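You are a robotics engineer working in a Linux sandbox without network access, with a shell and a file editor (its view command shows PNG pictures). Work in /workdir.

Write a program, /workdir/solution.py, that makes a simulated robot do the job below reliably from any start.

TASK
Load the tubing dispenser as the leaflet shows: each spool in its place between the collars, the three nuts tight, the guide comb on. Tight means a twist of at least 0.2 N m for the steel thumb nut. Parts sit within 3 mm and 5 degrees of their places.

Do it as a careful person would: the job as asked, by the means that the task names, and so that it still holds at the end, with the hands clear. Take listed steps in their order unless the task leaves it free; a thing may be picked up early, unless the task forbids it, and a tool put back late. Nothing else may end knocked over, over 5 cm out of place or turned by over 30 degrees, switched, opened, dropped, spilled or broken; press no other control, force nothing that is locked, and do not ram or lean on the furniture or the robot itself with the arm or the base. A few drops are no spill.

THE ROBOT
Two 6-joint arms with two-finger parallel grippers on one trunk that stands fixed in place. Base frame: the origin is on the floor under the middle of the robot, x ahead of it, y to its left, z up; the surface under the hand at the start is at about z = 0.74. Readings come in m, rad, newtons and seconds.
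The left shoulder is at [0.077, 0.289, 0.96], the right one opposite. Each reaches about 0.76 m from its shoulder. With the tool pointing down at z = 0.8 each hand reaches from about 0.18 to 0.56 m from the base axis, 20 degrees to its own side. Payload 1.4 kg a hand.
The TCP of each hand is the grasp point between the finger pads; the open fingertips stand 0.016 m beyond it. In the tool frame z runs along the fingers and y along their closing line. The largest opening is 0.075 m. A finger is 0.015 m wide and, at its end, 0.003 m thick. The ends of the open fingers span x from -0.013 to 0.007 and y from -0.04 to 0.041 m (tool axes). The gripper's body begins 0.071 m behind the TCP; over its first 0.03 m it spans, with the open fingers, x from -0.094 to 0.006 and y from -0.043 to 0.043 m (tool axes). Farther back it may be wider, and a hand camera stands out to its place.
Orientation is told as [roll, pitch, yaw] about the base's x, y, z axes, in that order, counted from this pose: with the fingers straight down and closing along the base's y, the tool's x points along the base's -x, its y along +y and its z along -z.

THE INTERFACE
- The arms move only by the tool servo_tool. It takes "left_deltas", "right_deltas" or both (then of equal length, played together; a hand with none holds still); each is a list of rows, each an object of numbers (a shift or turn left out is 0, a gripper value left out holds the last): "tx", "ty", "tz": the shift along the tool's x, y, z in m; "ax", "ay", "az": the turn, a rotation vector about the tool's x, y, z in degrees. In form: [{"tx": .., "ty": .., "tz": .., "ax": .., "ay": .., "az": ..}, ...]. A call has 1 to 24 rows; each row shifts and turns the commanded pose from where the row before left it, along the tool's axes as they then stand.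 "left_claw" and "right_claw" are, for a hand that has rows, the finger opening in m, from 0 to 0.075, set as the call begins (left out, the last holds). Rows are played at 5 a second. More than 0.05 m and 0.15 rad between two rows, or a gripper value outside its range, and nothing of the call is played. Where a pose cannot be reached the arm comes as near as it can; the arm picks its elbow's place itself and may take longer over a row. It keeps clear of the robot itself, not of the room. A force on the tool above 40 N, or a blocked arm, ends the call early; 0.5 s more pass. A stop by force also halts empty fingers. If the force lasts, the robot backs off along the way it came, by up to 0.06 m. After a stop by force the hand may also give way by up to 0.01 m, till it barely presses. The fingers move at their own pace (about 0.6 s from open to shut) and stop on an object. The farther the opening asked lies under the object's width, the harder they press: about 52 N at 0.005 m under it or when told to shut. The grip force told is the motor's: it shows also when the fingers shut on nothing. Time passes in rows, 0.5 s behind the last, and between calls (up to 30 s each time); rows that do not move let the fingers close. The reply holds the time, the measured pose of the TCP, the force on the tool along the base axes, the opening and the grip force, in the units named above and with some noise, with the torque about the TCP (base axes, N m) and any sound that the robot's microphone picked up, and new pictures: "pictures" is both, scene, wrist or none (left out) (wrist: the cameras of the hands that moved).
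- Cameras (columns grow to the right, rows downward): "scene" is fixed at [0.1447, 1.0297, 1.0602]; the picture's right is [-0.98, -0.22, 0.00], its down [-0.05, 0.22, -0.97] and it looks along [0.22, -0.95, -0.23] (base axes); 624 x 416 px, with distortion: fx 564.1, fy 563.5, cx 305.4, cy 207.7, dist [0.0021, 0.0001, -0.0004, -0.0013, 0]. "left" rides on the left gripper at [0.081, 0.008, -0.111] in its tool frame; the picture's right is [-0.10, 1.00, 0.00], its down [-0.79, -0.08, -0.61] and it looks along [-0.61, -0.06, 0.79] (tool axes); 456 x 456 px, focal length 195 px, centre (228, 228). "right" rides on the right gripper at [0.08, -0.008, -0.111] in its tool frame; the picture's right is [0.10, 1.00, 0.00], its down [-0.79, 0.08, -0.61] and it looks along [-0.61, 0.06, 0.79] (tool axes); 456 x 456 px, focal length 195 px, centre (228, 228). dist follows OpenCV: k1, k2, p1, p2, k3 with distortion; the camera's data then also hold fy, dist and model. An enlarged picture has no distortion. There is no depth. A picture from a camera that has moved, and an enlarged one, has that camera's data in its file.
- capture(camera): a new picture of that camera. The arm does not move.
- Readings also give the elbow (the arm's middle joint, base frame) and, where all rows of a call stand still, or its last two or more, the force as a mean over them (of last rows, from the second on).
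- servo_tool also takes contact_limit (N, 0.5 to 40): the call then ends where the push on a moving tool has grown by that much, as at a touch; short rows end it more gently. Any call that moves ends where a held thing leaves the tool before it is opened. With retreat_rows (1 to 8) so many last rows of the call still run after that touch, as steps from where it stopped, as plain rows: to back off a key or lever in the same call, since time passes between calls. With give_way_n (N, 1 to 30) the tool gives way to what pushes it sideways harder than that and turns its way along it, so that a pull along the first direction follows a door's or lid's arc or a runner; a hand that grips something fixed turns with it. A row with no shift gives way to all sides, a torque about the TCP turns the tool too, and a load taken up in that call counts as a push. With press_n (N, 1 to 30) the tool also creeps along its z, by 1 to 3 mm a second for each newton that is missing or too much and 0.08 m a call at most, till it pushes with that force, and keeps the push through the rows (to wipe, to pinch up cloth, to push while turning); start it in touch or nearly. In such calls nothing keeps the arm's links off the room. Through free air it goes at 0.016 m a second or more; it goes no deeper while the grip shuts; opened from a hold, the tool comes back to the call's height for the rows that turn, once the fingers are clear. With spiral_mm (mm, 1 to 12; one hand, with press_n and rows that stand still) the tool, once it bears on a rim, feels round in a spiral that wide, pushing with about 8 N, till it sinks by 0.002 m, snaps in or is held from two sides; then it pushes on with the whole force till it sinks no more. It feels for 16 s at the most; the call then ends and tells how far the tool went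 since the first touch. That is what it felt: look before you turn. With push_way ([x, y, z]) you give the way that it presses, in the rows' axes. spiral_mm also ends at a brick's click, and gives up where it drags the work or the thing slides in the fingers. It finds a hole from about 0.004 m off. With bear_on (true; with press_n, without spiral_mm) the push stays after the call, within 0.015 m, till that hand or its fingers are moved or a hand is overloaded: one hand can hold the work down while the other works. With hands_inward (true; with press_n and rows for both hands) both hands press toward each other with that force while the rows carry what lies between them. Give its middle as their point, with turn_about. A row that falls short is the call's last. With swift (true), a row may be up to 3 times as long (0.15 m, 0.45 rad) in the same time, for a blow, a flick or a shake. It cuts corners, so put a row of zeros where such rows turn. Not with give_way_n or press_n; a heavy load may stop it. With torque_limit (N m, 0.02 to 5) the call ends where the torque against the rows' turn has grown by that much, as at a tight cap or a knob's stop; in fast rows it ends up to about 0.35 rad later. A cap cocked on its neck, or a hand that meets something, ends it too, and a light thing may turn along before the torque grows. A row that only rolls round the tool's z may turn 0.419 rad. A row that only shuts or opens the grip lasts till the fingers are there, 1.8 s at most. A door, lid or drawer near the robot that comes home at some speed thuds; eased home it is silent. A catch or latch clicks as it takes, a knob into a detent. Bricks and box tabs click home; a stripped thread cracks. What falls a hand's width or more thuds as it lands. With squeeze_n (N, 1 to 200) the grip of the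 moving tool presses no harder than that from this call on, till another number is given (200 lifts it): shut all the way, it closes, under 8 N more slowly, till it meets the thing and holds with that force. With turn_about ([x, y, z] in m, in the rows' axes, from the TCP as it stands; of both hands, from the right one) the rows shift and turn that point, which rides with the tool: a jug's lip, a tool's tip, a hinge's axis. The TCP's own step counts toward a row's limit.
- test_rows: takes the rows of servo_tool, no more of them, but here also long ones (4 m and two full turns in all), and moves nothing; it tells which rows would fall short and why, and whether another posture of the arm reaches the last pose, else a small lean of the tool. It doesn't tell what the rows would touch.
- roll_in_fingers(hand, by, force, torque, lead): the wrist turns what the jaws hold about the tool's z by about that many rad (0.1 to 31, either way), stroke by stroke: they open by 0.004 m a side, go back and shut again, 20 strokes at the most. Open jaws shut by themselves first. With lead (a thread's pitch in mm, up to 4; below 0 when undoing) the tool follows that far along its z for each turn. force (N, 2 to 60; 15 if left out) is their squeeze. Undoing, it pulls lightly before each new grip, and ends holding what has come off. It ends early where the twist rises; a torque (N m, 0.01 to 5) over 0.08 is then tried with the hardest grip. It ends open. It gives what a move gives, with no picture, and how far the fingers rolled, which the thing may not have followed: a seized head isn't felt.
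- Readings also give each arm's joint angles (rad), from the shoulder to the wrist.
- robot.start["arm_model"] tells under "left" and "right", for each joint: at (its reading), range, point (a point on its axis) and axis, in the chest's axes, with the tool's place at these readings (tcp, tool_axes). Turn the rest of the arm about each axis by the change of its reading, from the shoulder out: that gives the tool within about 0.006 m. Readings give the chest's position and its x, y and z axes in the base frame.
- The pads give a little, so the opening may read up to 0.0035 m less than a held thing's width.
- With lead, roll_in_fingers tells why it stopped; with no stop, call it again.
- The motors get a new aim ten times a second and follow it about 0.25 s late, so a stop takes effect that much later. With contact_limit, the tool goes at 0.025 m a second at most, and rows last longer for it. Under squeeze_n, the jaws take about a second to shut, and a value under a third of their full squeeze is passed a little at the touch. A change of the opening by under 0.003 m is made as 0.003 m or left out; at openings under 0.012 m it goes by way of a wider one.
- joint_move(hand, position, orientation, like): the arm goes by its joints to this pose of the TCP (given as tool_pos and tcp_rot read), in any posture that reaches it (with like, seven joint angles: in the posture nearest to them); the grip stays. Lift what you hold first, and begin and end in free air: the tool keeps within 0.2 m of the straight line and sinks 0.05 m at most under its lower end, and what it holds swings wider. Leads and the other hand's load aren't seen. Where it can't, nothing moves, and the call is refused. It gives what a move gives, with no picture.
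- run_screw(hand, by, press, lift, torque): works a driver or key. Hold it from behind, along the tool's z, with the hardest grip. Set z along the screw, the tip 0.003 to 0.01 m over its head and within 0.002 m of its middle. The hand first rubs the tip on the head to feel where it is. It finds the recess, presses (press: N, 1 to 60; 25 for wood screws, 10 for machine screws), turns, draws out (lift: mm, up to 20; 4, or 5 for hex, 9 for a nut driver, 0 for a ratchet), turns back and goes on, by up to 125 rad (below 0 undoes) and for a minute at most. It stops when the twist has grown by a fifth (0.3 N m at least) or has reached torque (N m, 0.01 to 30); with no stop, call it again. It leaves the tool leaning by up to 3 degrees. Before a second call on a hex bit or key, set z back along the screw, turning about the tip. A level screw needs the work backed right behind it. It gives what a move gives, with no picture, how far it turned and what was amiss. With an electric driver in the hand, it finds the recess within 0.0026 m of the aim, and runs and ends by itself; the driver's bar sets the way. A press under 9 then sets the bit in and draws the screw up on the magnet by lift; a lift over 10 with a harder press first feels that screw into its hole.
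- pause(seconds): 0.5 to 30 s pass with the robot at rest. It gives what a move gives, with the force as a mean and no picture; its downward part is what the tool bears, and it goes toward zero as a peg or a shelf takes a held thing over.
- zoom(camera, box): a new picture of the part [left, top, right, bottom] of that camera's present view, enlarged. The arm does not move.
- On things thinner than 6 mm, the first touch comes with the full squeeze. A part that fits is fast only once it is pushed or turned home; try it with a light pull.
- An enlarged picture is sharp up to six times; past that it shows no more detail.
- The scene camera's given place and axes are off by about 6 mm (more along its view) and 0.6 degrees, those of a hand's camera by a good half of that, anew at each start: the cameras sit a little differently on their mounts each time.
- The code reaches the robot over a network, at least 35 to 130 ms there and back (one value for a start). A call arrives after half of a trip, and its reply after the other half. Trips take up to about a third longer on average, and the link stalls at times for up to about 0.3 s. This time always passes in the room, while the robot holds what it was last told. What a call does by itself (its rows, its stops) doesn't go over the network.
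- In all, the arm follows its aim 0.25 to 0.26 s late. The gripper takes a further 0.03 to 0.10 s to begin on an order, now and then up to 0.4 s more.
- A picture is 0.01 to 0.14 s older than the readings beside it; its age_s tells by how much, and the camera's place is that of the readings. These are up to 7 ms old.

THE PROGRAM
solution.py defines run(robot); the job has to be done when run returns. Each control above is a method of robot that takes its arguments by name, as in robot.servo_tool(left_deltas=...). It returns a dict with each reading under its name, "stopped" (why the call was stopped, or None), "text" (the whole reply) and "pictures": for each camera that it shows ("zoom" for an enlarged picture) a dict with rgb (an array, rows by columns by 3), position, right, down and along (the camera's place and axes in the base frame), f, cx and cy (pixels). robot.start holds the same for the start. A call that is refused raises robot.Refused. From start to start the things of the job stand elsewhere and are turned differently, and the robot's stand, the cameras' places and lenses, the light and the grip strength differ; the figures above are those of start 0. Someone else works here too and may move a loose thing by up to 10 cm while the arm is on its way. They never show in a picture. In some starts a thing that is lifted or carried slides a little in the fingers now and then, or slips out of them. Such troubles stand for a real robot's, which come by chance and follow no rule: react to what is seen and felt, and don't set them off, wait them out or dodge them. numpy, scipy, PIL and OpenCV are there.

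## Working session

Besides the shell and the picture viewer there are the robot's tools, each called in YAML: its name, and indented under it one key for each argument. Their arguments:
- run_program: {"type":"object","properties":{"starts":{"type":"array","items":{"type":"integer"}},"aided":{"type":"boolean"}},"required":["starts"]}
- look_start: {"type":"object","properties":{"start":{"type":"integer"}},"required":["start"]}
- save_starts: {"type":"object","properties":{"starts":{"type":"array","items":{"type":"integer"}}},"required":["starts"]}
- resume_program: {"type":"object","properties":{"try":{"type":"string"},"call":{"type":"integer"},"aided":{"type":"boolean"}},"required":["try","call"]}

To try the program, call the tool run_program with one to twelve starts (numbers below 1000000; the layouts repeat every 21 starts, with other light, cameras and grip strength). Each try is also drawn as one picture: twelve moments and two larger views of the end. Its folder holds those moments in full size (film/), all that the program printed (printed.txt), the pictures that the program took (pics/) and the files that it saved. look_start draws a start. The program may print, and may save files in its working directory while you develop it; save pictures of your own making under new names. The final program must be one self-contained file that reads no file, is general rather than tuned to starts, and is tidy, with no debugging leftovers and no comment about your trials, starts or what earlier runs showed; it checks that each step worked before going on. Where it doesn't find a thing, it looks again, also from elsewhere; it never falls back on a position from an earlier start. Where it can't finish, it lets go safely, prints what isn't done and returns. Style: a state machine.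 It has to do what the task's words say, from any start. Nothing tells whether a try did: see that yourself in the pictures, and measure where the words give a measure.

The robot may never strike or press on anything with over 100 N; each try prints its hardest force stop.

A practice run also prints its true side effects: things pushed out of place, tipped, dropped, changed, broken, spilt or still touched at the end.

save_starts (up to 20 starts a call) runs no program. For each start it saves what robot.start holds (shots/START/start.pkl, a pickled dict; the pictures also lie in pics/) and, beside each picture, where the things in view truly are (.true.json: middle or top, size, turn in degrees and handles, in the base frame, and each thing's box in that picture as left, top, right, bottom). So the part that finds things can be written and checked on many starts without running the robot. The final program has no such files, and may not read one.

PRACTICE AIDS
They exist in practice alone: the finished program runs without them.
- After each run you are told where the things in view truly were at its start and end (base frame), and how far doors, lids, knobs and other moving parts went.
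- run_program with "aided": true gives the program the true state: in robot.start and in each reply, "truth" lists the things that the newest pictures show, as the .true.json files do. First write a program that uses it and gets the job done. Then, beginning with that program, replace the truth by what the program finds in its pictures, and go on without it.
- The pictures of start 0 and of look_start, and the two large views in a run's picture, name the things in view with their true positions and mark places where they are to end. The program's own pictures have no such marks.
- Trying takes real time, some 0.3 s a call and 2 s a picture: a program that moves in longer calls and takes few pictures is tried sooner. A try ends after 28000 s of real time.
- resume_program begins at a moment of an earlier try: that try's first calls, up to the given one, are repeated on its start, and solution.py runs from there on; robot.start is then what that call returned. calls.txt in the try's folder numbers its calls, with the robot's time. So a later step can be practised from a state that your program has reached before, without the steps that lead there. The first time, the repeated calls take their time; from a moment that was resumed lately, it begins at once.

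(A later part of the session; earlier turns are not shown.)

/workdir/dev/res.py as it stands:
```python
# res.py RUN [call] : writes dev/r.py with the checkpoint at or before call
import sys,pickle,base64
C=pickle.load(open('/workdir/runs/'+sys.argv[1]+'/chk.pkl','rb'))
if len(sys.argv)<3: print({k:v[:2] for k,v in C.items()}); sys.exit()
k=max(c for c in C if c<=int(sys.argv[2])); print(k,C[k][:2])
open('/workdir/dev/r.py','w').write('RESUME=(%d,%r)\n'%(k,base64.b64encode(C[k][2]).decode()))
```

```bash
cd /workdir; cat src/d_vision.py src/d_vision2.py
```

```text
# ---------------------------------------------------------------- fitting edges to a picture

def sample(image, pixels):
    pixels = pixels.astype(np.float32).reshape(len(pixels), -1, 2)
    return cv2.remap(image, pixels, None, cv2.INTER_LINEAR, borderMode=cv2.BORDER_REPLICATE)


def gradients(rgb):
    smooth = cv2.GaussianBlur(rgb.astype(np.float32), (0, 0), 0.7)
    return cv2.Scharr(smooth, -1, 1, 0, scale=1 / 32), cv2.Scharr(smooth, -1, 0, 1, scale=1 / 32)


def edge_field(dx, dy):
    """For each pixel, cosine and sine of twice the edge's direction, scaled by how clear the edge is."""
    xx, yy, xy = (dx * dx).sum(2), (dy * dy).sum(2), (dx * dy).sum(2)
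    around = cv2.GaussianBlur(xx + yy, (0, 0), 3)
    return np.dstack([xx - yy, 2 * xy]) / (xx + yy + 0.4 * around + 40)[..., None]


def doubled(normals):
    return np.stack([normals[:, 0] ** 2 - normals[:, 1] ** 2, 2 * normals[:, 0] * normals[:, 1]], 1)


class Edges:
    """The edge samples of some things that a view should show."""

    def __init__(self, view, things, others):
        self.view, self.things = view, things
        eye = view.arm.camera()[:3, 3]
        rows, owners, groups = [], [], []
        for number, thing in enumerate(things):
            for samples in thing.shape.outlines(transform(inverse(thing.world()), eye)):
                rows.append(samples)
                owners += [number] * len(samples)
                groups += [len(rows)] * len(samples)
        self.rows, self.owners = np.vstack(rows), np.array(owners)
        self.project()
        seen = view.shows(self.points, self.pixels, others, things, self.owners)
        groups = np.array(groups)[seen]
        self.rows, self.owners = self.rows[seen], self.owners[seen]
        self.shares = np.minimum(1, 6 / np.bincount(groups)[groups]) if seen.any() else np.zeros(0)
        self.project()

    def project(self):
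        poses = np.array([thing.world() for thing in self.things])[self.owners]
        offsets, tangents, outward = (np.einsum("nij,nj->ni", poses[:, :3, :3], self.rows[:, k:k + 3])
                                      for k in (0, 3, 6))
        self.points = offsets + poses[:, :3, 3]
        self.pixels, self.depths, self.slopes = self.view.project(self.points)
        along = np.einsum("nij,nj->ni", self.slopes, tangents)
        normals = along[:, ::-1] * (1, -1) / (np.linalg.norm(along, axis=1, keepdims=True) + 1e-9)
        inward = np.einsum("ni,nij,nj->n", normals, self.slopes, outward) < 0
        self.normals = np.where(inward[:, None], -normals, normals)

    def jacobian(self, directions):
        """How far each sample moves along its direction in the picture with each error of the belief."""
        push = np.einsum("ni,nij->nj", directions, self.slopes)
        wrenches = np.hstack([push, np.cross(self.points, push)])
        camera = self.view.arm.twists(of_camera=True)
        matrix = np.zeros((len(push), camera.shape[1]))
        for number in np.unique(self.owners):
            own = self.owners == number
            matrix[own] = wrenches[own] @ (self.things[number].twists() - camera)
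        return matrix

    def match(self, reach):
        """For each sample, the distance along its normal to the likeliest edge, and its clearness."""
        steps = np.arange(-reach - 1, reach + 1.01, 0.5)
        pixels = self.pixels[:, None] + steps[:, None] * self.normals[:, None]
        dx, dy = sample(self.view.dx, pixels), sample(self.view.dy, pixels)
        nx, ny = self.normals.T[..., None, None]
        across, along, tints = dx * nx + dy * ny, dy * nx - dx * ny, self.rows[:, None, 9:]
        strength = np.where(tints.any(2), -(across * tints).sum(2) - 0.5 * np.abs((along * tints).sum(2)),
                            np.linalg.norm(across, axis=2) - 0.5 * np.linalg.norm(along, axis=2))
        before, middle, after = strength[:, :-2], strength[:, 1:-1], strength[:, 2:]
        merit = np.sqrt(middle.clip(0)) * np.exp(-0.5 * (steps[1:-1] / reach) ** 2) * (middle >= before) * (middle > after)
        best = np.arange(len(merit)), merit.argmax(1)
        bend = np.minimum(before[best] - 2 * middle[best] + after[best], -1e-6)
        distances = steps[1:-1][best[1]] + 0.25 * np.clip((before[best] - after[best]) / bend, -1, 1)
        return distances, np.clip((middle[best] - 2) / 10, 0, 1) * (merit[best] > 0)


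class View:
    """A picture from a hand's camera, taken with the arm where it now is."""

    def __init__(self, arm, picture):
        self.arm, self.belief = arm, arm.belief
        self.rgb, self.f = np.ascontiguousarray(picture["rgb"]), picture["f"]
        self.centre = np.array([picture["cx"], picture["cy"]]) - 0.5
        self.dx, self.dy = gradients(self.rgb)
        self.field = edge_field(self.dx, self.dy)

    def project(self, points):
        """Pixels and depths of points, and how the pixels change with the points."""
        camera = self.arm.camera()
        local = transform(inverse(camera), points)
        depths = np.maximum(local[:, 2], 1e-3)
        flat = local[:, :2] / depths[:, None]
        slopes = (camera[:3, :2].T - flat[..., None] * camera[:3, 2]) * (self.f / depths)[:, None, None]
        return self.centre + self.f * flat, depths, slopes

    def frames(self, points):
        """Whether a fair part of these points lies in the picture, and they don't look too small."""
        pixels, depths, _ = self.project(points)
        inside = ((pixels > 0) & (pixels < self.rgb.shape[1::-1])).all(1)
        return inside.mean() > 0.08 and depths.mean() < 2.1 * MM * self.f

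    def shows(self, points, pixels, others, things=(), owners=None):
        """Which points lie in the picture, hidden neither by the hand nor by a thing."""
        seen = ((pixels > 3) & (pixels < np.array(self.rgb.shape[1::-1]) - 4)).all(1)
        eye = self.arm.camera()[:3, 3]
        screens = [(thing, thing.shape.solids) for thing in dict.fromkeys([*others, *things])]
        if self.arm.fingers not in things:
            screens.append((self.arm.fingers, finger_solids(self.arm.opening)))
        for thing, solids in screens:
            into = inverse(thing.world())
            local, viewpoint = transform(into, points[seen]), transform(into, eye)
            own = owners[seen] == things.index(thing) if thing in things else np.zeros(len(local), bool)
            grow = np.where(own, -0.3 * MM, 0.7 * MM)
            hidden = np.zeros(len(local), bool)
            for solid in solids:
                hidden |= solid.hides(local, viewpoint, grow)
            seen[seen] = ~hidden
        return seen

    def search(self, things, others):
        """The correction, within the belief's doubt, that best lays the things' edges on the picture's."""
        edges = Edges(self, things, others)
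        root = np.linalg.cholesky(self.belief.cov)
        count = len(edges.rows)
        if count < 8:
            return np.zeros(len(root))
        moves = np.stack([edges.jacobian(np.tile(axis, (count, 1))) @ root for axis in np.eye(2)], 1)
        _, sizes, ways = np.linalg.svd(moves.reshape(2 * count, -1) / np.sqrt(count), full_matrices=False)
        ways, sizes = ways[sizes > 0.4][:6], sizes[sizes > 0.4][:6]
        if not len(ways) or sizes[0] < 1.2:
            return np.zeros(len(root))
        some = np.linspace(0, count - 1, min(count, 250)).astype(int)
        moves, pixels, wanted = (moves[some] @ ways.T).reshape(-1, len(ways)), edges.pixels[some], doubled(edges.normals[some])
        random = np.random.default_rng(0)
        guesses, blur = random.normal(0, 1.4, (6000, len(ways))), np.clip(sizes[0] / 4, 1.5, 5)
        for _ in range(5):
            field = cv2.GaussianBlur(self.field, (0, 0), blur)
            found = sample(field, pixels + (guesses @ moves.T).reshape(len(guesses), -1, 2))
            merit = np.einsum("gni,ni->g", found, wanted) / len(some) * max(blur, 1.5) - 0.004 * (guesses ** 2).sum(1)
            best = guesses[np.argsort(-merit)[:40]]
            guesses = np.vstack([best, best.repeat(50, 0) + random.normal(0, 1, (2000, len(ways))) * np.minimum(0.6 * blur / sizes, 0.6)])
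            blur = max(0.6 * blur, 0.8)
        return root @ ways.T @ best[0]

    def align(self, things, others, total):
        """Gauss-Newton steps from the correction total on; gives the new total, information and scores."""
        prior = np.linalg.inv(self.belief.cov)
        information, edges = prior, None
        for reach in (4, 3, 2.5, 2, 1.5):
            if edges is None or reach == 2.5:
                edges = Edges(self, things, others)
            if len(edges.rows) < 4:
                return total, prior, {thing: (0.0, 0) for thing in things}
            misses, clearness = edges.match(reach)
            jacobian, step = edges.jacobian(edges.normals), np.zeros(len(prior))
            noise = np.hypot(0.5, 0.2 * MM * self.f / edges.depths)
            for _ in range(3):
                left = misses - jacobian @ step
                weights = edges.shares * clearness / noise ** 2 / (1 + (left / np.maximum(noise, reach / 3)) ** 2)
                information = prior + jacobian.T @ (jacobian * weights[:, None])
                step = np.linalg.solve(information, jacobian.T @ (weights * misses) - prior @ total)
            self.belief.correct(step)
            total = total + step
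            edges.project()
        hits = np.sqrt(clearness) * (np.abs(misses - jacobian @ step) < 1.3 * noise)
        self.last = edges, hits
        return total, information, {thing: (hits[own].mean() if own.any() else 0.0, own.sum())
                                    for number, thing in enumerate(things) for own in [edges.owners == number]}

    def fit(self, things, others, sought=()):
        """Corrects the belief by the things that the picture bears out; gives (score, samples) of each."""
        scores = {}
        while things:
            total = np.zeros(len(self.belief.cov))
            sought = [thing for thing in sought if thing in things]
            if sought:
                total = self.search(sought, others)
                self.belief.correct(total)
            total, information, found = self.align(things, others, total)
            scores.update(found)
            if not any(count and score < FAIR_SCORE for score, count in found.values()):
                cov = np.linalg.inv(information)
                self.belief.cov = (cov + cov.T) / 2
                break
            self.belief.correct(-total)
            things = [thing for thing in things if found[thing][0] >= FAIR_SCORE]
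        return scores


FAIR_SCORE = 0.3


# ---------------------------------------------------------------- finding things anywhere on the table

AREA = np.array([(0.1, -0.62), (0.86, 0.72)])
TRAY_FLOOR, TRAY_RIM, TABLE_CELL = TABLE + 4 * MM, TABLE + 10 * MM, 5 * MM
SPOOL_HUES = {"red": (351, 20), "orange": (23, 12), "yellow": (52, 17), "green": (130, 40), "blue": (222, 35)}


def ramp(value, zero, one):
    return np.clip((value - zero) / (one - zero), 0, 1)


def hue_saturation_value(rgb):
    return np.moveaxis(cv2.cvtColor(np.atleast_3d(rgb).astype(np.float32), cv2.COLOR_RGB2HSV), 2, 0)


def likeness(rgb, kind):
    """How well each pixel has the colour of the upper face of this kind of thing, from 0 to 1."""
    hue, saturation, value = hue_saturation_value(rgb)

    def near(wanted, within):
        return ramp(np.abs(wrap(hue - wanted, 360)), within + 8, within)

    if kind == "base":
        return near(218, 25) * ramp(saturation, 0.15, 0.28)
    if kind == "comb":
        return near(0, 10) * ramp(saturation, 0.4, 0.55)
    if kind == "brass collar":
        return near(52, 14) * ramp(saturation, 0.25, 0.45)
    if kind == "table":
        return near(30, 12) * ramp(saturation, 0.08, 0.14) * ramp(saturation, 0.55, 0.48) * ramp(value, 50, 70)
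    if kind == "spacer":
        return ramp(value, 115, 85) * ramp(saturation, 0.55, 0.35)
    return ramp(saturation, 0.22, 0.12) * (ramp(value, 60, 100) if kind in ("nut", "bar") else ramp(value, 150, 190))


def cells(size):
    xs, ys = (np.arange(low, high, size) for low, high in AREA.T)
    return np.stack(np.meshgrid(xs, ys, indexing="ij"), -1)


def from_above(view, z, size):
    """The picture as seen from above on the level z: colours, which cells it shows, and their places."""
    places = cells(size)
    camera = view.arm.camera()
    local = (np.dstack([places, np.full(places.shape[:2], z)]) - camera[:3, 3]) @ camera[:3, :3]
    pixels = view.centre + view.f * local[..., :2] / local[..., 2:].clip(0.01)
    coarse = np.dstack(np.meshgrid(*(np.arange(2, side, 4.0) for side in view.rgb.shape[1::-1])))
    rays = np.dstack([(coarse - view.centre) / view.f, np.ones(coarse.shape[:2])]).reshape(-1, 3)
    clear = view.shows(transform(camera, 0.2 * rays), coarse.reshape(-1, 2), []).reshape(coarse.shape[:2])
    clear = cv2.erode(clear.astype(np.float32), np.ones((3, 3)), borderType=cv2.BORDER_CONSTANT, borderValue=0)
    shown = (sample(clear, pixels / 4 - 0.5) > 0.5) & (local[..., 2] > 0.03) & (local[..., 2] < view.f * 3.2 * MM)
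    return sample(view.rgb, pixels), shown, places


def peaks(merit, least, apart):
    tops = np.argwhere((merit > least) & (merit >= cv2.dilate(merit, np.ones((apart, apart)))))
    return sorted(map(tuple, tops), key=lambda cell: -merit[cell])[:10]


def round_candidates(view, kind):
    """Merits and poses of places that show the upper face of a round thing of this kind."""
    shape, size = SHAPES[kind], 1.25 * MM
    rgb, shown, places = from_above(view, TRAY_FLOOR + shape.height, size)
    half = int(shape.reach / size) + 6
    across, down = np.meshgrid(*[np.arange(-half, half + 1.0) * size] * 2)
    radii, twice = np.hypot(across, down), 2 * np.arctan2(down, across)
    bore = 4.2 * MM if kind == "nut" else 7.6 * MM

    def mean_over(image, weights):
        return cv2.filter2D(image.astype(np.float32), -1, weights.astype(np.float32)) / np.abs(weights).sum()

    field = edge_field(*gradients(rgb)) * shown[..., None]
    rim = np.exp(-0.5 * ((radii - shape.reach) / size) ** 2)
    roundness = (mean_over(field[..., 0], rim * np.cos(twice)) + mean_over(field[..., 1], rim * np.sin(twice)))
    colour = likeness(rgb, kind) * shown
    face = mean_over(colour, (radii > bore + 1.5 * MM) & (radii < min(shape.reach - 1.5 * MM, 21 * MM)))
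    around = mean_over(colour, (radii > shape.reach + 2 * MM) & (radii < shape.reach + 5 * MM))
    merit = roundness * np.clip(face - 0.5 * around, 0, 1)
    return [(merit[cell], standing(*places[cell], TRAY_FLOOR)) for cell in peaks(merit, 0.12, half)]


def long_candidates(view, kind):
    """Merits and poses of places that show a long thing of this kind."""
    box, size = SHAPES[kind].solids[0].limits, 2.5 * MM
    rgb, shown, _ = from_above(view, TABLE + box[2, 1], size)
    alike = likeness(rgb, kind)
    votes = ((alike - (likeness(rgb, "table") if kind == "base" else 1 - alike)) * shown).astype(np.float32)
    inner = tuple(int(span / size) | 1 for span in np.ptp(box[1::-1], axis=1))
    outer = tuple(span + 8 for span in inner)
    side, found, distinct = int(np.hypot(*votes.shape)), [], []
    for yaw in np.arange(-90, 90, 2.0):
        warp = cv2.getRotationMatrix2D((votes.shape[1] / 2, votes.shape[0] / 2), -yaw, 1)
        warp[:, 2] += (side - np.array(votes.shape[::-1])) / 2
        upright = cv2.warpAffine(votes, warp, (side, side))
        inside, whole = (cv2.boxFilter(upright, -1, extent, normalize=False) for extent in (inner, outer))
        merit = 0.65 * inside / np.prod(inner) - 0.35 * (whole - inside) / (np.prod(outer) - np.prod(inner))
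        for cell in peaks(merit, 0.4, 15):
            column, row = cv2.invertAffineTransform(warp) @ (*cell[::-1], 1)
            middle = standing(*(AREA[0] + size * np.array([row, column])), TABLE, yaw * DEG)
            found.append((merit[cell], middle @ frame((-box[0].mean(), 0, 0))))
    for merit, pose in sorted(found, key=lambda each: -each[0]):
        if all(gap(pose, other)[0] > 0.05 for _, other in distinct):
            distinct.append((merit, pose))
    return distinct[:3]


def bare_table(view):
    """For each cell of the table, whether the view shows it empty."""
    rgb, shown, _ = from_above(view, TABLE, TABLE_CELL)
    return (likeness(rgb, "table") > 0.5) & shown


def floor_under(view, pose, shape):
    """The level of what a round thing stands on: the table or a tray."""
    around = transform(pose, circle(shape.reach + 5 * MM, 0)[:, :3])
    bare = likeness(sample(view.rgb, view.project(around)[0]), "table")
    return TABLE if bare.mean() > 0.35 else TRAY_FLOOR


def along_sight(view, pose, level):
    """The pose on this level that looks the same in the view."""
    sight = pose[:3, 3] - view.arm.camera()[:3, 3]
    return shifted(pose, sight * (level - pose[2, 3]) / sight[2])


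def spool_colour(view, pose, others):
    """The colour of the tubing on a spool that stands at this pose, or None if too little of it shows."""
    toward = transform(inverse(pose), view.arm.camera()[:3, 3])
    angles, heights = np.meshgrid(np.arctan2(toward[1], toward[0]) + np.linspace(-0.9, 0.9, 9), np.linspace(12, 28, 5))
    points = transform(pose, np.dstack([26.5 * np.cos(angles), 26.5 * np.sin(angles), heights]).reshape(-1, 3) * MM)
    pixels = view.project(points)[0]
    pixels = pixels[view.shows(points, pixels, others)]
    if len(pixels) < 12:
        return None
    hue, saturation, value = hue_saturation_value(sample(view.rgb, pixels))
    shares = {name: np.mean((np.abs(wrap(hue - wanted, 360)) < within) & (saturation > 0.25))
              for name, (wanted, within) in SPOOL_HUES.items()}
    shares["black"] = np.mean((saturation < 0.25) & (value < 110))
    return next((name for name, share in shares.items() if share > 0.6), None)


def bar_holes_show(view, pose):
    """Whether two of the three holes of a bar at this pose stand out from its face."""
    holes_and_face = [sample(view.rgb, view.project(transform(pose, [(0, (y + beside) * MM, BAR.height) for y in RODS]))[0])
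                      for beside in (0, 11, -11)]
    hole, *face = np.array(holes_and_face, float).mean(axis=(2, 3))
    return np.count_nonzero(hole < 0.85 * np.min(face, axis=0)) >= 2
```

```bash
cd /workdir; cat src/f_bench.py src/g_plan.py
```

```text
# ---------------------------------------------------------------- the bench: seeing things and keeping clear of them

ROD_SPOOLS = ("black", "red", "blue"), ("yellow", "green", "orange")
LAYERS = [("brass collar", 12, [None] * 3), ("spool", 24, ROD_SPOOLS[0]), ("spacer", 60, [None] * 3),
          ("spool", 78, ROD_SPOOLS[1]), ("white collar", 114, [None] * 3)]
STEPS = ([(kind, colour, np.array([0, y, z]) * MM) for kind, z, colours in LAYERS for colour, y in zip(colours, RODS)]
         + [("bar", None, np.array([0, 0, ROD_SHOULDER]) * MM)]
         + [("nut", None, np.array([0, y, ROD_SHOULDER + 12]) * MM) for y in RODS]
         + [("comb", None, np.array([PIN_X, 0, PLATE_TOP]) * MM)])
LOOKOUTS = [(0.36, 0.12, -20, 10), (0.47, 0.06, -30, 22), (0.56, 0.33, 0, 24), (0.36, 0.38, 10, 10),
            (0.26, 0.08, -40, 0), (0.6, 0.12, -20, 32), (0.64, 0.33, 0, 34), (0.45, 0.5, 25, 20)]
GOOD_SCORE, LINK_RADIUS = 0.42, 0.04


class Bench:
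    """Both arms and all things."""

    def __init__(self, robot):
        self.belief = Belief()
        self.arms = [Arm(robot, self.belief, name) for name in ("right", "left")]
        self.base = Thing(self.belief, "base", BASE)
        self.parts = [Thing(self.belief, kind, SHAPES[kind], colour) for kind, colour, _ in STEPS]
        self.platform = Thing(self.belief, "platform", PLATFORM)
        self.bare = np.zeros(cells(TABLE_CELL).shape[:2], bool)
        for arm in self.arms:
            View(arm, robot.start["pictures"][arm.name]).fit([arm.fingers], [], [arm.fingers])

    def known(self):
        return [thing for thing in (self.base, *self.parts) if thing.known and (thing.holder is not self.base or self.base.known)]

    def missing(self):
        return [thing for thing in (self.base, *self.parts) if not thing.known]

    def obstacles(self):
        return [self.platform, *self.known()]

    def load(self, arm):
        return next((part for part in self.parts if part.holder is arm), None)

    def observe(self, view, *sought):
        """Corrects the belief by a view; gives the score and the number of samples of each thing in it."""
        things = [thing for thing in self.known() if view.frames(thing.skin())]
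        return dict.fromkeys(sought, (0.0, 0)) | view.fit(things, self.obstacles(), sought)

    def confirm(self, arm, thing, around=0.0, also=(), least=GOOD_SCORE):
        """Whether an enlarged picture of a thing, and of further points, shows it about where it should be."""
        points = np.vstack([thing.skin(), *also])
        view = arm.look(np.vstack([points + around * offset for offset in (*np.eye(3)[:2], *-np.eye(3)[:2])]))
        score, count = self.observe(view, thing)[thing]
        if thing.colour and spool_colour(view, thing.world(), self.obstacles()) not in (None, thing.colour):
            return False
        return score > least and count > 15

    def discover(self, view):
        """Drops the loose parts that a view doesn't bear out, and takes up the missing things that it shows."""
        for thing, (score, count) in self.observe(view, *self.known()[:1]).items():
            if thing in self.parts and thing.holder is None and count > 60 and score < 0.2:
                thing.known = False
        found = [(merit + (kind == "base"), kind, pose) for kind in {thing.kind for thing in self.missing()}
                 for merit, pose in (round_candidates if SHAPES[kind].round else long_candidates)(view, kind)]
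        for merit, kind, pose in sorted(found, key=lambda each: -each[0]):
            shape = SHAPES[kind]
            if shape.round:
                on_plate = along_sight(view, pose, TABLE + PLATE_TOP * MM)
                pose = (on_plate if self.base.known and self.base.distance(on_plate[None, :3, 3]) < 2 * MM
                        else along_sight(view, pose, floor_under(view, pose, shape)))
            core = transform(lifted(pose, 0.2 * shape.height), 0.6 * shape.skin)
            if merit < 0.45 or any(thing.distance(core) < 0 for thing in self.known()):
                continue
            colour = spool_colour(view, pose, self.obstacles()) if kind == "spool" else None
            thing = next((thing for thing in self.missing() if (thing.kind, thing.colour) == (kind, colour)), None)
            if thing is not None:
                thing.settle(pose, RESTING * (3, 3, 1, 1, 1, 1))
                score, count = view.fit([thing], self.obstacles(), [thing])[thing]
                thing.known = (score > GOOD_SCORE and count > (25 if shape.round else 100)
                               and (kind != "bar" or bar_holes_show(view, thing.world())))

    def look_from(self, arm, hand):
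        self.turn_to(arm)
        self.travel(arm, hand)
        view = arm.look()
        self.discover(view)
        return view

    def map_table(self):
        """Finds out afresh where the table is bare."""
        seen = [bare_table(self.look_from(arm, self.lookout(arm, number))) for arm in self.arms for number in (4, 0, 3)]
        self.bare = cv2.erode(np.any(seen, axis=0).astype(np.uint8), np.ones((5, 5))) > 0

    def is_bare(self, points):
        index = np.round((points[:, :2] - AREA[0]) / TABLE_CELL).astype(int)
        return (index >= 0).all() and (index < self.bare.shape).all() and self.bare[tuple(index.T)].all()

    def lookout(self, arm, number):
        x, y, yaw, tilt = LOOKOUTS[number]
        return arm.gaze(np.array([x, arm.side * y, TABLE]), 0.35, arm.side * yaw * DEG, tilt * DEG)

    def park(self, arm):
        if gap(arm.hand(), self.lookout(arm, 3))[0] > 0.05:
            self.travel(arm, self.lookout(arm, 3))

    def turn_to(self, arm):
        """Gets the other arm out of this one's way."""
        self.park(self.arms[arm is self.arms[0]])

    def room(self, points, ignored=(), most=0.03):
        """How far these points stay from everything."""
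        for thing in self.obstacles():
            if thing not in ignored and thing.holder not in self.arms:
                near = points[np.linalg.norm(points[:, :2] - thing.place()[:2], axis=1) < thing.shape.reach + most]
                most = min(most, thing.distance(near)) if len(near) else most
        return most

    def clearance(self, arm, hand, opening, load=None, ignored=()):
        """How far the arm stays from everything, with the points load that it carries."""
        body = transform(hand, BODY_SKIN)
        points = np.vstack([body, transform(hand, finger_skin(opening))] + ([] if load is None else [load]))
        joints = forward(backward(hand, arm.side)[0], arm.side)[1]
        links = np.vstack([np.linspace(joints[2], joints[3], 9), np.linspace(joints[3], joints[4], 4)])
        return min(body[:, 2].min() - TRAY_RIM, self.room(points, ignored),
                   self.room(links, [*ignored, self.platform], 0.03 + LINK_RADIUS) - LINK_RADIUS)

    def travel(self, arm, goal):
        """Takes the hand and its load to goal by the shortest of a few ways that is clear."""
        start, part = arm.hand(), self.load(arm)
        load = part and transform(inverse(start), part.skin())

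        def room(hand):
            return self.clearance(arm, hand, arm.opening, part and transform(hand, load))

        def is_clear(poses):
            fine = poses + [between(first, last, 0.5) for first, last in zip([start, *poses], poses)]
            return all(room(hand) > min(0.018, *(free - 2 * MM + 0.25 * gap(hand, end)[0] for end, free in ends))
                       and hand[2, 3] > min(start[2, 3], goal[2, 3]) - 0.015 for hand in fine)

        ends = [(start, room(start)), (goal, room(goal))]
        up, down = arm.raised(start), arm.raised(goal)
        for way in [], [arm.raised(between(start, goal, 0.5))], [up], [down], [up, down], [up, self.lookout(arm, 0), down]:
            poses = arm.route(start, *way, goal)
            if is_clear(poses):
                return arm.follow(poses)
        raise Trouble("no clear way for the arm")


# ---------------------------------------------------------------- choosing arm and grasp

GRIP_POINT = np.array([1, 0, 12]) * MM
HOVER, LEAST_SPARE, LEAST_ROOM = 0.03, 4 * MM, 1.8 * MM
SWEEP_STEP, WIDEST_SWEEP = 10 * DEG, 120 * DEG


class Grasp:
    """A hand's pose in the frame of a part, the part's width between the pads, and a rating."""

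    def __init__(self, hand, width, merit=0.0):
        self.hand, self.width, self.merit = hand, width, merit
        self.opening = min(width + 0.02, 0.075)


def pinch(width, floor, tilt, yaw=0.0, along=0.0):
    """The grasp whose lowest corner is floor mm over the part's underside; the angles are in degrees."""
    axes, sin = hand_axes(yaw * DEG, tilt * DEG), np.sin(tilt * DEG)
    point = np.array([0, along, floor + 4 * np.cos(tilt * DEG) + max(5 * sin, -9 * sin)]) * MM
    return Grasp(frame(point - axes @ GRIP_POINT, axes), width * MM, -0.006 * abs(tilt - 25) - 0.004 * abs(along))


GRASPS = {"bar": [pinch(26, 3.5, tilt, 90, along) for tilt in range(0, 50, 8) for along in (0, -30, 30)],
          "comb": [pinch(32, 16, tilt) for tilt in range(-30, 60, 5)],
          "nut": [pinch(25, 5, tilt) for tilt in range(0, 62, 5)]}
GRASPS |= {kind: [pinch(SHAPES[kind].width / MM, floor, tilt) for tilt in range(10, 62, 5)]
           for kind, floor in (("brass collar", 4), ("spacer", 6), ("white collar", 4), ("spool", 8))}


def spun(pose, angle):
    return pose @ standing(0, 0, 0, angle)


class Station:
    """A way for an arm to hold a part at a place: the part's pose, and how far short of it the hand must stop."""

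    def __init__(self, merit, arm, grasp, pose, short=0.0, sweep=0.0):
        self.merit, self.arm, self.grasp, self.pose, self.short, self.sweep = merit, arm, grasp, pose, short, sweep


class Plan:
    """An arm takes a part from one station to another, which is its seat or a spot on the table."""

    def __init__(self, part, source, goal, aside=False):
        self.part, self.source, self.goal, self.aside = part, source, goal, aside
        self.arm, self.grasp = source.arm, source.grasp
        self.merit = min(source.merit, goal.merit) + 0.2 * max(source.merit, goal.merit)


def best(options):
    return max(filter(None, options), key=lambda option: option.merit, default=None)


class Planner:
    def __init__(self, bench):
        self.bench = bench

    def entry(self, pose):
        """How far above this pose a part meets the tips of the rods or pins; 0 away from them."""
        x, y, z = transform(inverse(self.bench.base.world()), pose[:3, 3]) / MM
        if abs(x) < 10 and min(abs(y - rod) for rod in RODS) < 10:
            return (ROD_TOP - z) * MM
        return (PIN_TOP - z) * MM if abs(x - PIN_X) < 5 and abs(y) < 5 else 0.0

    def rise(self, pose):
        """How far a part must be lifted from this pose to be free."""
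        return max(self.entry(pose) + 0.014, 0.02) if self.entry(pose) else HOVER

    def shortfall(self, arm, part, pose, grasp):
        """How far above this pose the hand must stop to stay clear; None if the part can't be let go there."""
        hand, lowest = pose @ grasp.hand, None
        for height in np.linspace(self.rise(pose), 0, int(self.rise(pose) / 0.01) + 2):
            if self.bench.clearance(arm, lifted(hand, height), grasp.opening, ignored=[part]) < LEAST_ROOM:
                break
            lowest = height
        return lowest if lowest is not None and lowest <= max(self.entry(pose) - 0.04, 0) else None

    def ease(self, arm, pose, grasp):
        """A rating of the arm's posture over and at this pose of a part, or None if that is out of reach."""
        hand = pose @ grasp.hand
        (q, low), (_, high) = arm.solve(hand), arm.solve(lifted(hand, self.rise(pose)))
        if min(low, high) > LEAST_SPARE:
            return min(low, high, 0.03) / 0.03 - 0.2 * abs(q[5]) - 0.2 * abs(q[4] - np.pi / 2) + grasp.merit
        return None

    def station(self, arm, part, pose, grasp):
        """The best way to hold a part that stands like this with this grasp, or None."""
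        if part.kind == "nut" and self.entry(pose):
            return self.sweep(arm, part, pose, grasp)
        facing = arm.bearing(pose[:3, 3]) - yaw_of(pose)
        alike = [spun(pose, turn) for turn in (facing + np.arange(-50, 51, 10) * DEG if part.shape.round else (0, np.pi))]
        rated = [(merit, each) for each in alike for merit in [self.ease(arm, each, grasp)] if merit is not None]
        for merit, each in sorted(rated, key=lambda pair: -pair[0]):
            short = self.shortfall(arm, part, each, grasp)
            if short is not None:
                return Station(merit - 4 * short, arm, grasp, each, short)
        return None

    def sweep(self, arm, part, pose, grasp):
        """The station from which the hand can turn a nut farthest clockwise in one stroke, or None."""
        pose = spun(pose, arm.bearing(pose[:3, 3]) - yaw_of(pose))

        def works(angle):
            return (self.ease(arm, spun(pose, angle), grasp) is not None
                    and self.bench.clearance(arm, spun(pose, angle) @ grasp.hand, grasp.opening, ignored=[part]) > LEAST_ROOM)

        ends = [0.0, 0.0]
        for end, step in enumerate((SWEEP_STEP, -SWEEP_STEP)):
            while abs(ends[end]) < WIDEST_SWEEP / 2 - DEG and works(ends[end] + step):
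                ends[end] += step
        sweep = ends[0] - ends[1]
        if sweep < 25 * DEG or not works(0):
            return None
        return Station(sweep / WIDEST_SWEEP + 0.3 * self.ease(arm, pose, grasp), arm, grasp, spun(pose, ends[0]), sweep=sweep)

    def stations(self, part, pose, like=None):
        """All ways to hold a part at this pose, or those with the arm and grasp of one of the stations like."""
        holds = ([(arm, grasp) for arm in self.bench.arms for grasp in GRASPS[part.kind]] if like is None
                 else [(station.arm, station.grasp) for station in like])
        return [station for arm, grasp in holds for station in [self.station(arm, part, pose, grasp)] if station]

    def direct(self, part, goals):
        """The best plan that takes a part to one of the stations goals in one grasp, or None."""
        return best(Plan(part, source, goal) for goal in goals for source in self.stations(part, part.world(), [goal]))

    def spots(self, part):
        """Poses on the bare table at which a part can be set down, those near the robot's middle first."""
        outline = np.vstack([part.shape.skin, circle(part.shape.width / 2 + 0.016, 0)[:, :3]])
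        places = [(x, y) for x in np.arange(0.24, 0.6, 0.02) for y in np.arange(-0.3, 0.41, 0.02)]
        poses = [standing(x, y, TABLE, yaw) for x, y in sorted(places, key=lambda at: np.hypot(at[0] - 0.34, at[1] / 2))
                 for yaw in ([0] if part.shape.round else np.arange(-90, 90, 10) * DEG)]
        return [pose for pose in poses if self.bench.is_bare(transform(pose, outline))
                and self.bench.room(transform(pose, outline), [part]) > 0.008]

    def relay(self, part, goals):
        """A plan that sets a part down where another grasp can take it on to one of the stations goals, or None."""
        sources = self.stations(part, part.world())
        plans, spots = [], self.spots(part)
        for spot in spots[::len(spots) // 150 + 1]:
            onward = best(Plan(part, source, goal) for goal in goals for source in self.stations(part, spot, [goal]))
            plan = onward and best(Plan(part, source, goal, aside=True)
                                   for source in sources for goal in self.stations(part, spot, [source]))
            if plan:
                plan.merit = min(plan.merit, onward.merit) + 0.2 * max(plan.merit, onward.merit)
                plans.append(plan)
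            if len(plans) > 12:
                break
        return best(plans)
```

```bash
cd /workdir; cat src/h_job.py; cat dev/n.sh dev/ed.py dev/ov.py
```

```text
# ---------------------------------------------------------------- the state machine

IN_HAND = np.array([0.7 * MM, 0.3 * MM, 0.7 * MM, 0.5 * DEG, 1.5 * DEG, 0.7 * DEG])
SLID = np.array([1 * MM, 0.1 * MM, 1 * MM, 0.2 * DEG, 2 * DEG, 0.2 * DEG])
SEATED = np.array([0.4 * MM, 0.4 * MM, 0.7 * MM, 0.3 * DEG, 0.3 * DEG, 0.3 * DEG])
RINGS = {kind for kind, _, _ in LAYERS}
HOLES = {"bar": (RODS[0], RODS[-1]), "comb": PIN_YS}
MOST_TROUBLES = 8


class Job:
    """Each state is a method that gives the next state."""

    def __init__(self, robot):
        self.robot, self.bench = robot, Bench(robot)
        self.planner = Planner(self.bench)
        self.placed, self.plan, self.troubles, self.pecks = [], None, 0, 0
        self.state = self.survey

    def run(self):
        while self.state is not None:
            self.state = self.step()

    def step(self):
        try:
            return self.state()
        except (Trouble, self.robot.Refused) as trouble:
            print(f"Step {len(self.placed) + 1}: {trouble}.")
            self.troubles += 1
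            return self.recover if self.troubles <= MOST_TROUBLES else None

    def seat(self):
        return self.bench.base.world() @ frame(STEPS[len(self.placed)][2])

    def candidates(self):
        """The parts at hand for the leaflet's next step."""
        wanted = STEPS[len(self.placed)][:2]
        return [part for part in self.bench.known() if (part.kind, part.colour) == wanted and part not in self.placed]

    def survey(self):
        """Both arms look over the table, and learn their errors by it."""
        for arm in self.bench.arms:
            for number in range(4):
                self.bench.look_from(arm, self.bench.lookout(arm, number))
        return self.search

    def search(self):
        """Looks for what is missing: round the place where the last part was, then from the lookouts."""
        bench, outlooks = self.bench, []
        if self.plan is not None:
            arm, place = self.plan.arm, np.array([*self.plan.part.place()[:2], TABLE])
            outlooks = [(arm, arm.raised(arm.gaze(place, 0.27, arm.bearing(place) + turn, 12 * DEG))) for turn in (0, -0.5, 0.5)]
        outlooks += [(arm, bench.lookout(arm, number)) for numbers in (range(4, len(LOOKOUTS)), range(4))
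                     for arm in bench.arms for number in numbers]
        for arm, hand in outlooks:
            if bench.missing():
                bench.look_from(arm, hand)
        if not bench.base.known:
            raise Trouble("the base is not to be found")
        return self.carry if any(map(bench.load, bench.arms)) else self.choose

    def recover(self):
        """Frees the hands after a trouble. A part that is neither held nor placed has to be found anew."""
        bench = self.bench
        for arm in bench.arms:
            part = bench.load(arm)
            if part is not None and not self.holds():
                part.settle(part.world())
            if bench.load(arm) is None and arm.opening < self.plan.grasp.opening - 3 * MM and arm is self.plan.arm:
                arm.grip(self.plan.grasp.opening)
            if arm.hand()[2, 3] < SAFE_HEIGHT - 0.01:
                arm.move(lifted(arm.hand(), 0.035), free=False)
            arm.reset_aim()
        if self.plan and self.plan.part not in self.placed and self.plan.part.holder not in bench.arms:
            self.plan.part.settle(self.plan.part.world())
            self.plan.part.known = False
        return self.search

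    def holds(self):
        """Whether the fingers stand at the part's width."""
        return -5 * MM < self.plan.arm.opening - self.plan.grasp.width < 2 * MM

    def choose(self):
        if len(self.placed) == len(STEPS):
            return None
        if not self.candidates():
            raise Trouble(f"no {STEPS[len(self.placed)][0]} is to be found")
        goals = self.planner.stations(self.candidates()[0], self.seat())
        self.plan = best(self.planner.direct(part, goals) for part in self.candidates())
        if self.plan is None:
            self.bench.map_table()
            self.plan = best(self.planner.relay(part, goals) for part in self.candidates())
        if self.plan is None:
            raise Trouble("out of reach")
        return self.pick

    def pick(self):
        bench, arm, part, grasp = self.bench, self.plan.arm, self.plan.part, self.plan.grasp
        part.pose = spun(part.pose, yaw_of(self.plan.source.pose) - yaw_of(part.world()))
        bench.turn_to(arm)
        arm.grip(grasp.opening)
        bench.travel(arm, lifted(part.world() @ grasp.hand, min(part.shape.height + 0.012, 0.045)))
        part.doubt(RESTING * (1, 1, 0, 0, 0, 0.5 * (not part.shape.round)))
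        if not bench.confirm(arm, part, around=0.06):
            raise Trouble(f"the {part.kind} is not where it was")
        arm.move(lifted(part.world() @ grasp.hand, 0.014), shift=0.012)
        if not bench.confirm(arm, part, around=0.015):
            raise Trouble(f"the {part.kind} is not under the fingers")
        arm.land(part.world() @ grasp.hand, [GRIP_POINT], 2.2 * MM)
        arm.grip(0)
        if not self.holds():
            raise Trouble(f"the fingers did not get the {part.kind}")
        hand = arm.hand()
        aside = (hand[:3, 3] - transform(part.world(), grasp.hand[:3, 3])) @ hand[:3, 1]
        part.settle(shifted(part.world(), aside * hand[:3, 1]), IN_HAND, arm)
        arm.move(lifted(hand, HOVER), shift=0.012)
        self.find_in_hand()
        return self.set_aside if self.plan.aside else self.carry

    def find_in_hand(self, also=()):
        """Measures how the part sits in the fingers, in which it may have slid."""
        arm, part = self.plan.arm, self.plan.part
        for size, least in ((1, 0.62), (5, GOOD_SCORE)):
            part.doubt(size * SLID)
            if self.holds() and self.bench.confirm(arm, part, 0.01 + 0.004 * size, also, least):
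                return
        raise Trouble(f"the {part.kind} is not in the hand as it was")

    def hand_for(self, pose):
        """The hand's pose that gives the part in it this pose."""
        return pose @ inverse(self.plan.part.world()) @ self.plan.arm.hand()

    def goal(self, height=0.0):
        """The pose that the part is to have at this height over its seat."""
        turn = yaw_of(self.plan.goal.pose) - yaw_of(self.seat())
        return lifted(spun(self.seat(), turn if self.plan.part.shape.round else np.round(turn / np.pi) * np.pi), height)

    def holes(self, pose):
        return transform(pose, [(0, y * MM, 0) for y in HOLES.get(self.plan.part.kind, [0])])

    def height(self):
        """How far the highest hole of the part is over its seat."""
        return self.holes(self.plan.part.world())[:, 2].max() - self.seat()[2, 3]

    def set_aside(self):
        bench, arm, part, spot = self.bench, self.plan.arm, self.plan.part, self.plan.goal.pose
        bench.travel(arm, self.hand_for(lifted(spot, HOVER)))
        bench.observe(arm.look())
        self.find_in_hand()
        arm.move(self.hand_for(lifted(spot, -2 * MM)), shift=0.008, free=False)
        arm.grip(self.plan.grasp.opening)
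        part.settle(standing(*part.place()[:2], TABLE, yaw_of(part.world())))
        arm.move(lifted(arm.hand(), part.shape.height + 0.015), shift=0.015)
        if not bench.confirm(arm, part, around=0.03):
            raise Trouble(f"the {part.kind} does not stand where it was set down")
        return self.choose

    def carry(self):
        bench, arm, part = self.bench, self.plan.arm, self.plan.part
        bench.travel(arm, self.hand_for(self.goal(self.planner.rise(self.seat()))))
        bench.base.known = bench.confirm(arm, bench.base)
        if not bench.base.known:
            raise Trouble("the base is not where it was")
        self.pecks = 0
        return self.insert

    def line_up(self, gate):
        """Brings the holes of the part just over the level gate, where they are a close fit."""
        arm, part = self.plan.arm, self.plan.part
        self.find_in_hand(self.holes(self.goal(gate - 0.02)))
        behind = -0.4 * MM * arm_plane(arm.bearing(part.place()))[0]
        arm.land(self.hand_for(shifted(self.goal(gate + 4 * MM), behind)),
                 transform(inverse(arm.hand()), self.holes(part.world())), 1.3 * MM if part.kind in RINGS else 0.8 * MM)

    def insert(self):
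        arm, part, entry = self.plan.arm, self.plan.part, self.planner.entry(self.seat())
        gate = entry - (ROD_TOP - ROD_SHOULDER) * MM * (part.kind in RINGS)
        self.line_up(gate)
        if part.kind == "nut":
            return self.start_nut
        arm.sink(self.height() - gate + 0.011)
        REC.note("   sunk", (self.height() - gate) / MM, (self.holes(self.goal()) - self.holes(part.world()))[:, :2].ravel() / MM, arm.reply[arm.name + "_force"])
        if self.height() > gate - 5 * MM:
            self.pecks += 1
            if self.pecks > 5:
                raise Trouble(f"the {part.kind} does not go on")
            arm.move(self.hand_for(self.goal(gate + 0.016)), shift=0.01, free=False)
            return self.insert
        arm.move(self.hand_for(self.goal(self.plan.goal.short)), shift=0.012, free=False)
        REC.note("   low", self.plan.goal.short / MM, self.height() / MM, arm.reply[arm.name + "_force"])
        return self.release

    def start_nut(self):
        return None

    def release(self):
        arm, part = self.plan.arm, self.plan.part
        rise = self.planner.rise(self.seat()) - self.height()
        arm.grip(self.plan.grasp.opening)
        part.settle(self.goal(), SEATED, self.bench.base)
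        arm.move(lifted(arm.hand(), rise), shift=0.02)
        return self.check

    def check(self):
        bench, arm, part = self.bench, self.plan.arm, self.plan.part
        if not bench.confirm(arm, part, around=0.03):
            raise Trouble(f"the {part.kind} is not in its place")
        self.placed.append(part)
        self.troubles = 0
        return self.choose


def run(robot):
    Job(robot).run()
#!/bin/bash
# n.sh RUN [from-pattern]: condensed notes
sed -n "/${2:-==}/,\$p" /workdir/runs/$1*/notes.txt | grep -v "== \(choose\|carry\|insert\|release\|check\)" | grep -v "fit .* \(0\.[789]\|1\.0\).*| $" | cut -c1-150
def sub(p,*pairs):
    p='/workdir/src/'+p; s=open(p).read()
    for a,b in zip(pairs[::2],pairs[1::2]):
        if isinstance(a,tuple):
            i=s.index(a[0]); j=s.index(a[1],i) if a[1] else len(s); s=s[:i]+b+s[j:]
        else:
            assert s.count(a)==1,(a,s.count(a)); s=s.replace(a,b)
    open(p,'w').write(s)
# ov.py RUN call call ... : overlays of fits -> tmp/a.png
import sys; sys.path.insert(0,'/workdir/dev')
from lib import *
d='/workdir/runs/'+sys.argv[1]; log,_=load_log(d); base,fits=pickle.load(open(d+'/fits.pkl','rb'))
args=sys.argv[2:]; plain='-p' in args; args=[a for a in args if a!='-p']
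calls=[c for a in args for c in (range(int(a.split('-')[0]),int(a.split('-')[1])+1) if '-' in a else [int(a)])]
ims=[]
for c in calls:
    r=log[c-base][2]
    if not isinstance(r,dict): continue
    for k,p in r.get('pictures',{}).items():
        im=cv2.resize(with_rgb(p)['rgb'],(456,456)).copy(); F=[f for f in fits if f[0]==c]
        if F and not plain:
            for (u,v),h in zip(F[-1][1].astype(float),F[-1][2]): cv2.circle(im,(int(u+.5),int(v+.5)),1,(0,255,0) if h else (255,0,255),-1)
        cv2.putText(im,str(c),(4,16),0,0.55,(255,255,0),2); ims.append(im)
save('/workdir/tmp/a.png',ims,min(4,len(ims)))
```

```bash
cd /workdir; ls runs; ls runs/019_start13 runs/019_start13/film; cat dev/lib.py; ls shots; ls tmp | head -50; python3 dev/res.py 019_start13
```

```text
002_start0
003_start0
004_start0
005_start0
006_start0
006_start16
007_start16
008_start0
008_start1
008_start10
008_start11
008_start2
008_start3
008_start4
008_start5
008_start6
008_start7
008_start8
008_start9
009_start16
010_start0
010_start19
010_start2
010_start4
010_start7
010_start8
011_start13
012_start13
013_start13
014_start13
015_start13
016_start13
017_start13
018_start13
019_start13
runs/019_start13:
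calls.txt
chk.pkl
film
film.png
fits.pkl
log.pkl
notes.txt
pics
printed.txt
solution.py

runs/019_start13/film:
00_0s.png
01_26s.png
02_53s.png
03_76s.png
04_100s.png
05_130s.png
06_174s.png
07_221s.png
08_273s.png
09_340s.png
10_426s.png
11_519s.png
import glob, sys, pickle, time
import numpy as np, cv2
np.set_printoptions(precision=2,suppress=True,linewidth=220)
for _f in sorted(glob.glob('/workdir/src/*.py')): exec(compile(open(_f).read(),_f,'exec'),globals())
def draw(view,k=2):
    im=cv2.resize(view.rgb,None,fx=k,fy=k,interpolation=cv2.INTER_CUBIC)
    if hasattr(view,'last'):
        e,h=view.last
        for (u,v),w in zip(e.pixels,h): cv2.circle(im,(int((u+.5)*k),int((v+.5)*k)),1,(0,255,0) if w>0.4 else (255,0,0),-1)
    return im
def save(name,ims,cols=2):
    ims=list(ims)
    while len(ims)%cols: ims.append(np.zeros_like(ims[0]))
    cv2.imwrite(name,np.vstack([np.hstack(ims[i:i+cols]) for i in range(0,len(ims),cols)])[...,::-1])
def kind_of(name):
    for k,v in (('brass','brass collar'),('spacer','spacer'),('white','white collar'),('spool','spool'),('nut','nut'),('bar','bar'),('comb','comb')):
        if k in name: return v
from PIL import Image
import os
def load_log(d):
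    log,notes=pickle.load(open(d+'/log.pkl','rb'))
    fs=sorted(glob.glob(d+'/pics/*.png'),key=lambda f:int(os.path.basename(f).split('_')[0]))
    for i,(n,kw,r) in enumerate(log):
        if isinstance(r,dict):
            for k,p in r.get('pictures',{}).items():
                f=next((f for f in fs if f.endswith('_'+k+'.png')),None); p['file']=f
                if f: fs.remove(f)
    return log,notes
def with_rgb(p):
    p=dict(p); p['rgb']=np.array(Image.open(p['file']).convert('RGB')); return p
import io, zlib
class _U(pickle.Unpickler):
    def persistent_load(s,p): return None if p=='robot' else SHAPES[p[6:]] if p.startswith('shape:') else globals()[p[6:]]
def load_chk(d,call=None):
    C=pickle.load(open(d+'/chk.pkl','rb')); k=max(C) if call is None else max(c for c in C if c<=call)
    return _U(io.BytesIO(zlib.decompress(C[k][2]))).load()
0
1
10
11
12
13
14
15
16
17
18
19
2
3
4
5
6
7
8
9
006_start0_fit.pkl
006_start16_fit.pkl
a.png
b1.py
bases.pkl
f_006_start0_00.png
f_006_start0_01.png
f_006_start0_02.png
f_006_start0_03.png
f_006_start0_04.png
f_006_start0_05.png
f_006_start0_06.png
f_006_start0_07.png
f_006_start0_08.png
f_006_start0_09.png
f_006_start0_10.png
f_006_start0_11.png
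f_006_start0_12.png
f_006_start0_13.png
f_006_start0_14.png
f_006_start0_15.png
f_006_start0_16.png
f_006_start0_17.png
f_006_start0_18.png
f_006_start0_19.png
f_006_start0_20.png
f_006_start0_21.png
f_006_start0_22.png
f_006_start0_23.png
f_006_start0_24.png
f_006_start0_25.png
f_006_start0_26.png
f_006_start0_27.png
f_006_start0_28.png
f_006_start0_29.png
f_006_start0_30.png
f_006_start0_31.png
f_006_start0_32.png
f_006_start0_33.png
f_006_start0_34.png
f_006_start0_35.png
f_006_start0_36.png
f_006_start0_37.png
f_006_start0_38.png
f_006_start0_39.png
f_006_start0_40.png
f_006_start0_41.png
f_006_start0_42.png
f_006_start0_43.png
f_006_start0_44.png
{243: ('choose', 11), 254: ('carry', 11), 267: ('choose', 12), 277: ('carry', 12), 286: ('choose', 13), 295: ('carry', 13), 304: ('choose', 14), 313: ('carry', 14), 322: ('choose', 15), 334: ('carry', 15), 345: ('choose', 16), 355: ('carry', 16), 362: ('start_nut', 16)}
```

View /workdir/start0/pics/000_scene.png

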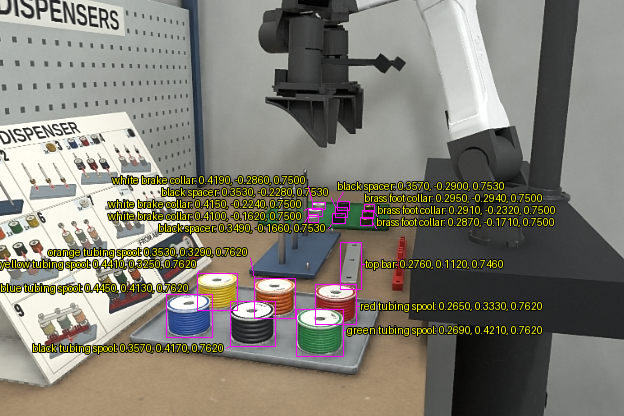

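```bash
cd /workdir; ls shots/3 shots/3/pics; python3 - <<'E'
import cv2,numpy as np,glob
ims=[]
for s in range(20):
    f=glob.glob(f'shots/{s}/pics/*scene.png')[0]
    im=cv2.imread(f)[90:400,0:300]; cv2.putText(im,str(s),(4,16),0,0.6,(0,0,255),2); ims.append(im)
cv2.imwrite('tmp/a.png',np.vstack([np.hstack(ims[i:i+5]) for i in range(0,20,5)]))
E
```

```text
shots/3:
pics
start.pkl

shots/3/pics:
000_left.json
000_left.png
000_left.true.json
000_right.json
000_right.png
000_right.true.json
000_scene.json
000_scene.png
000_scene.true.json
```

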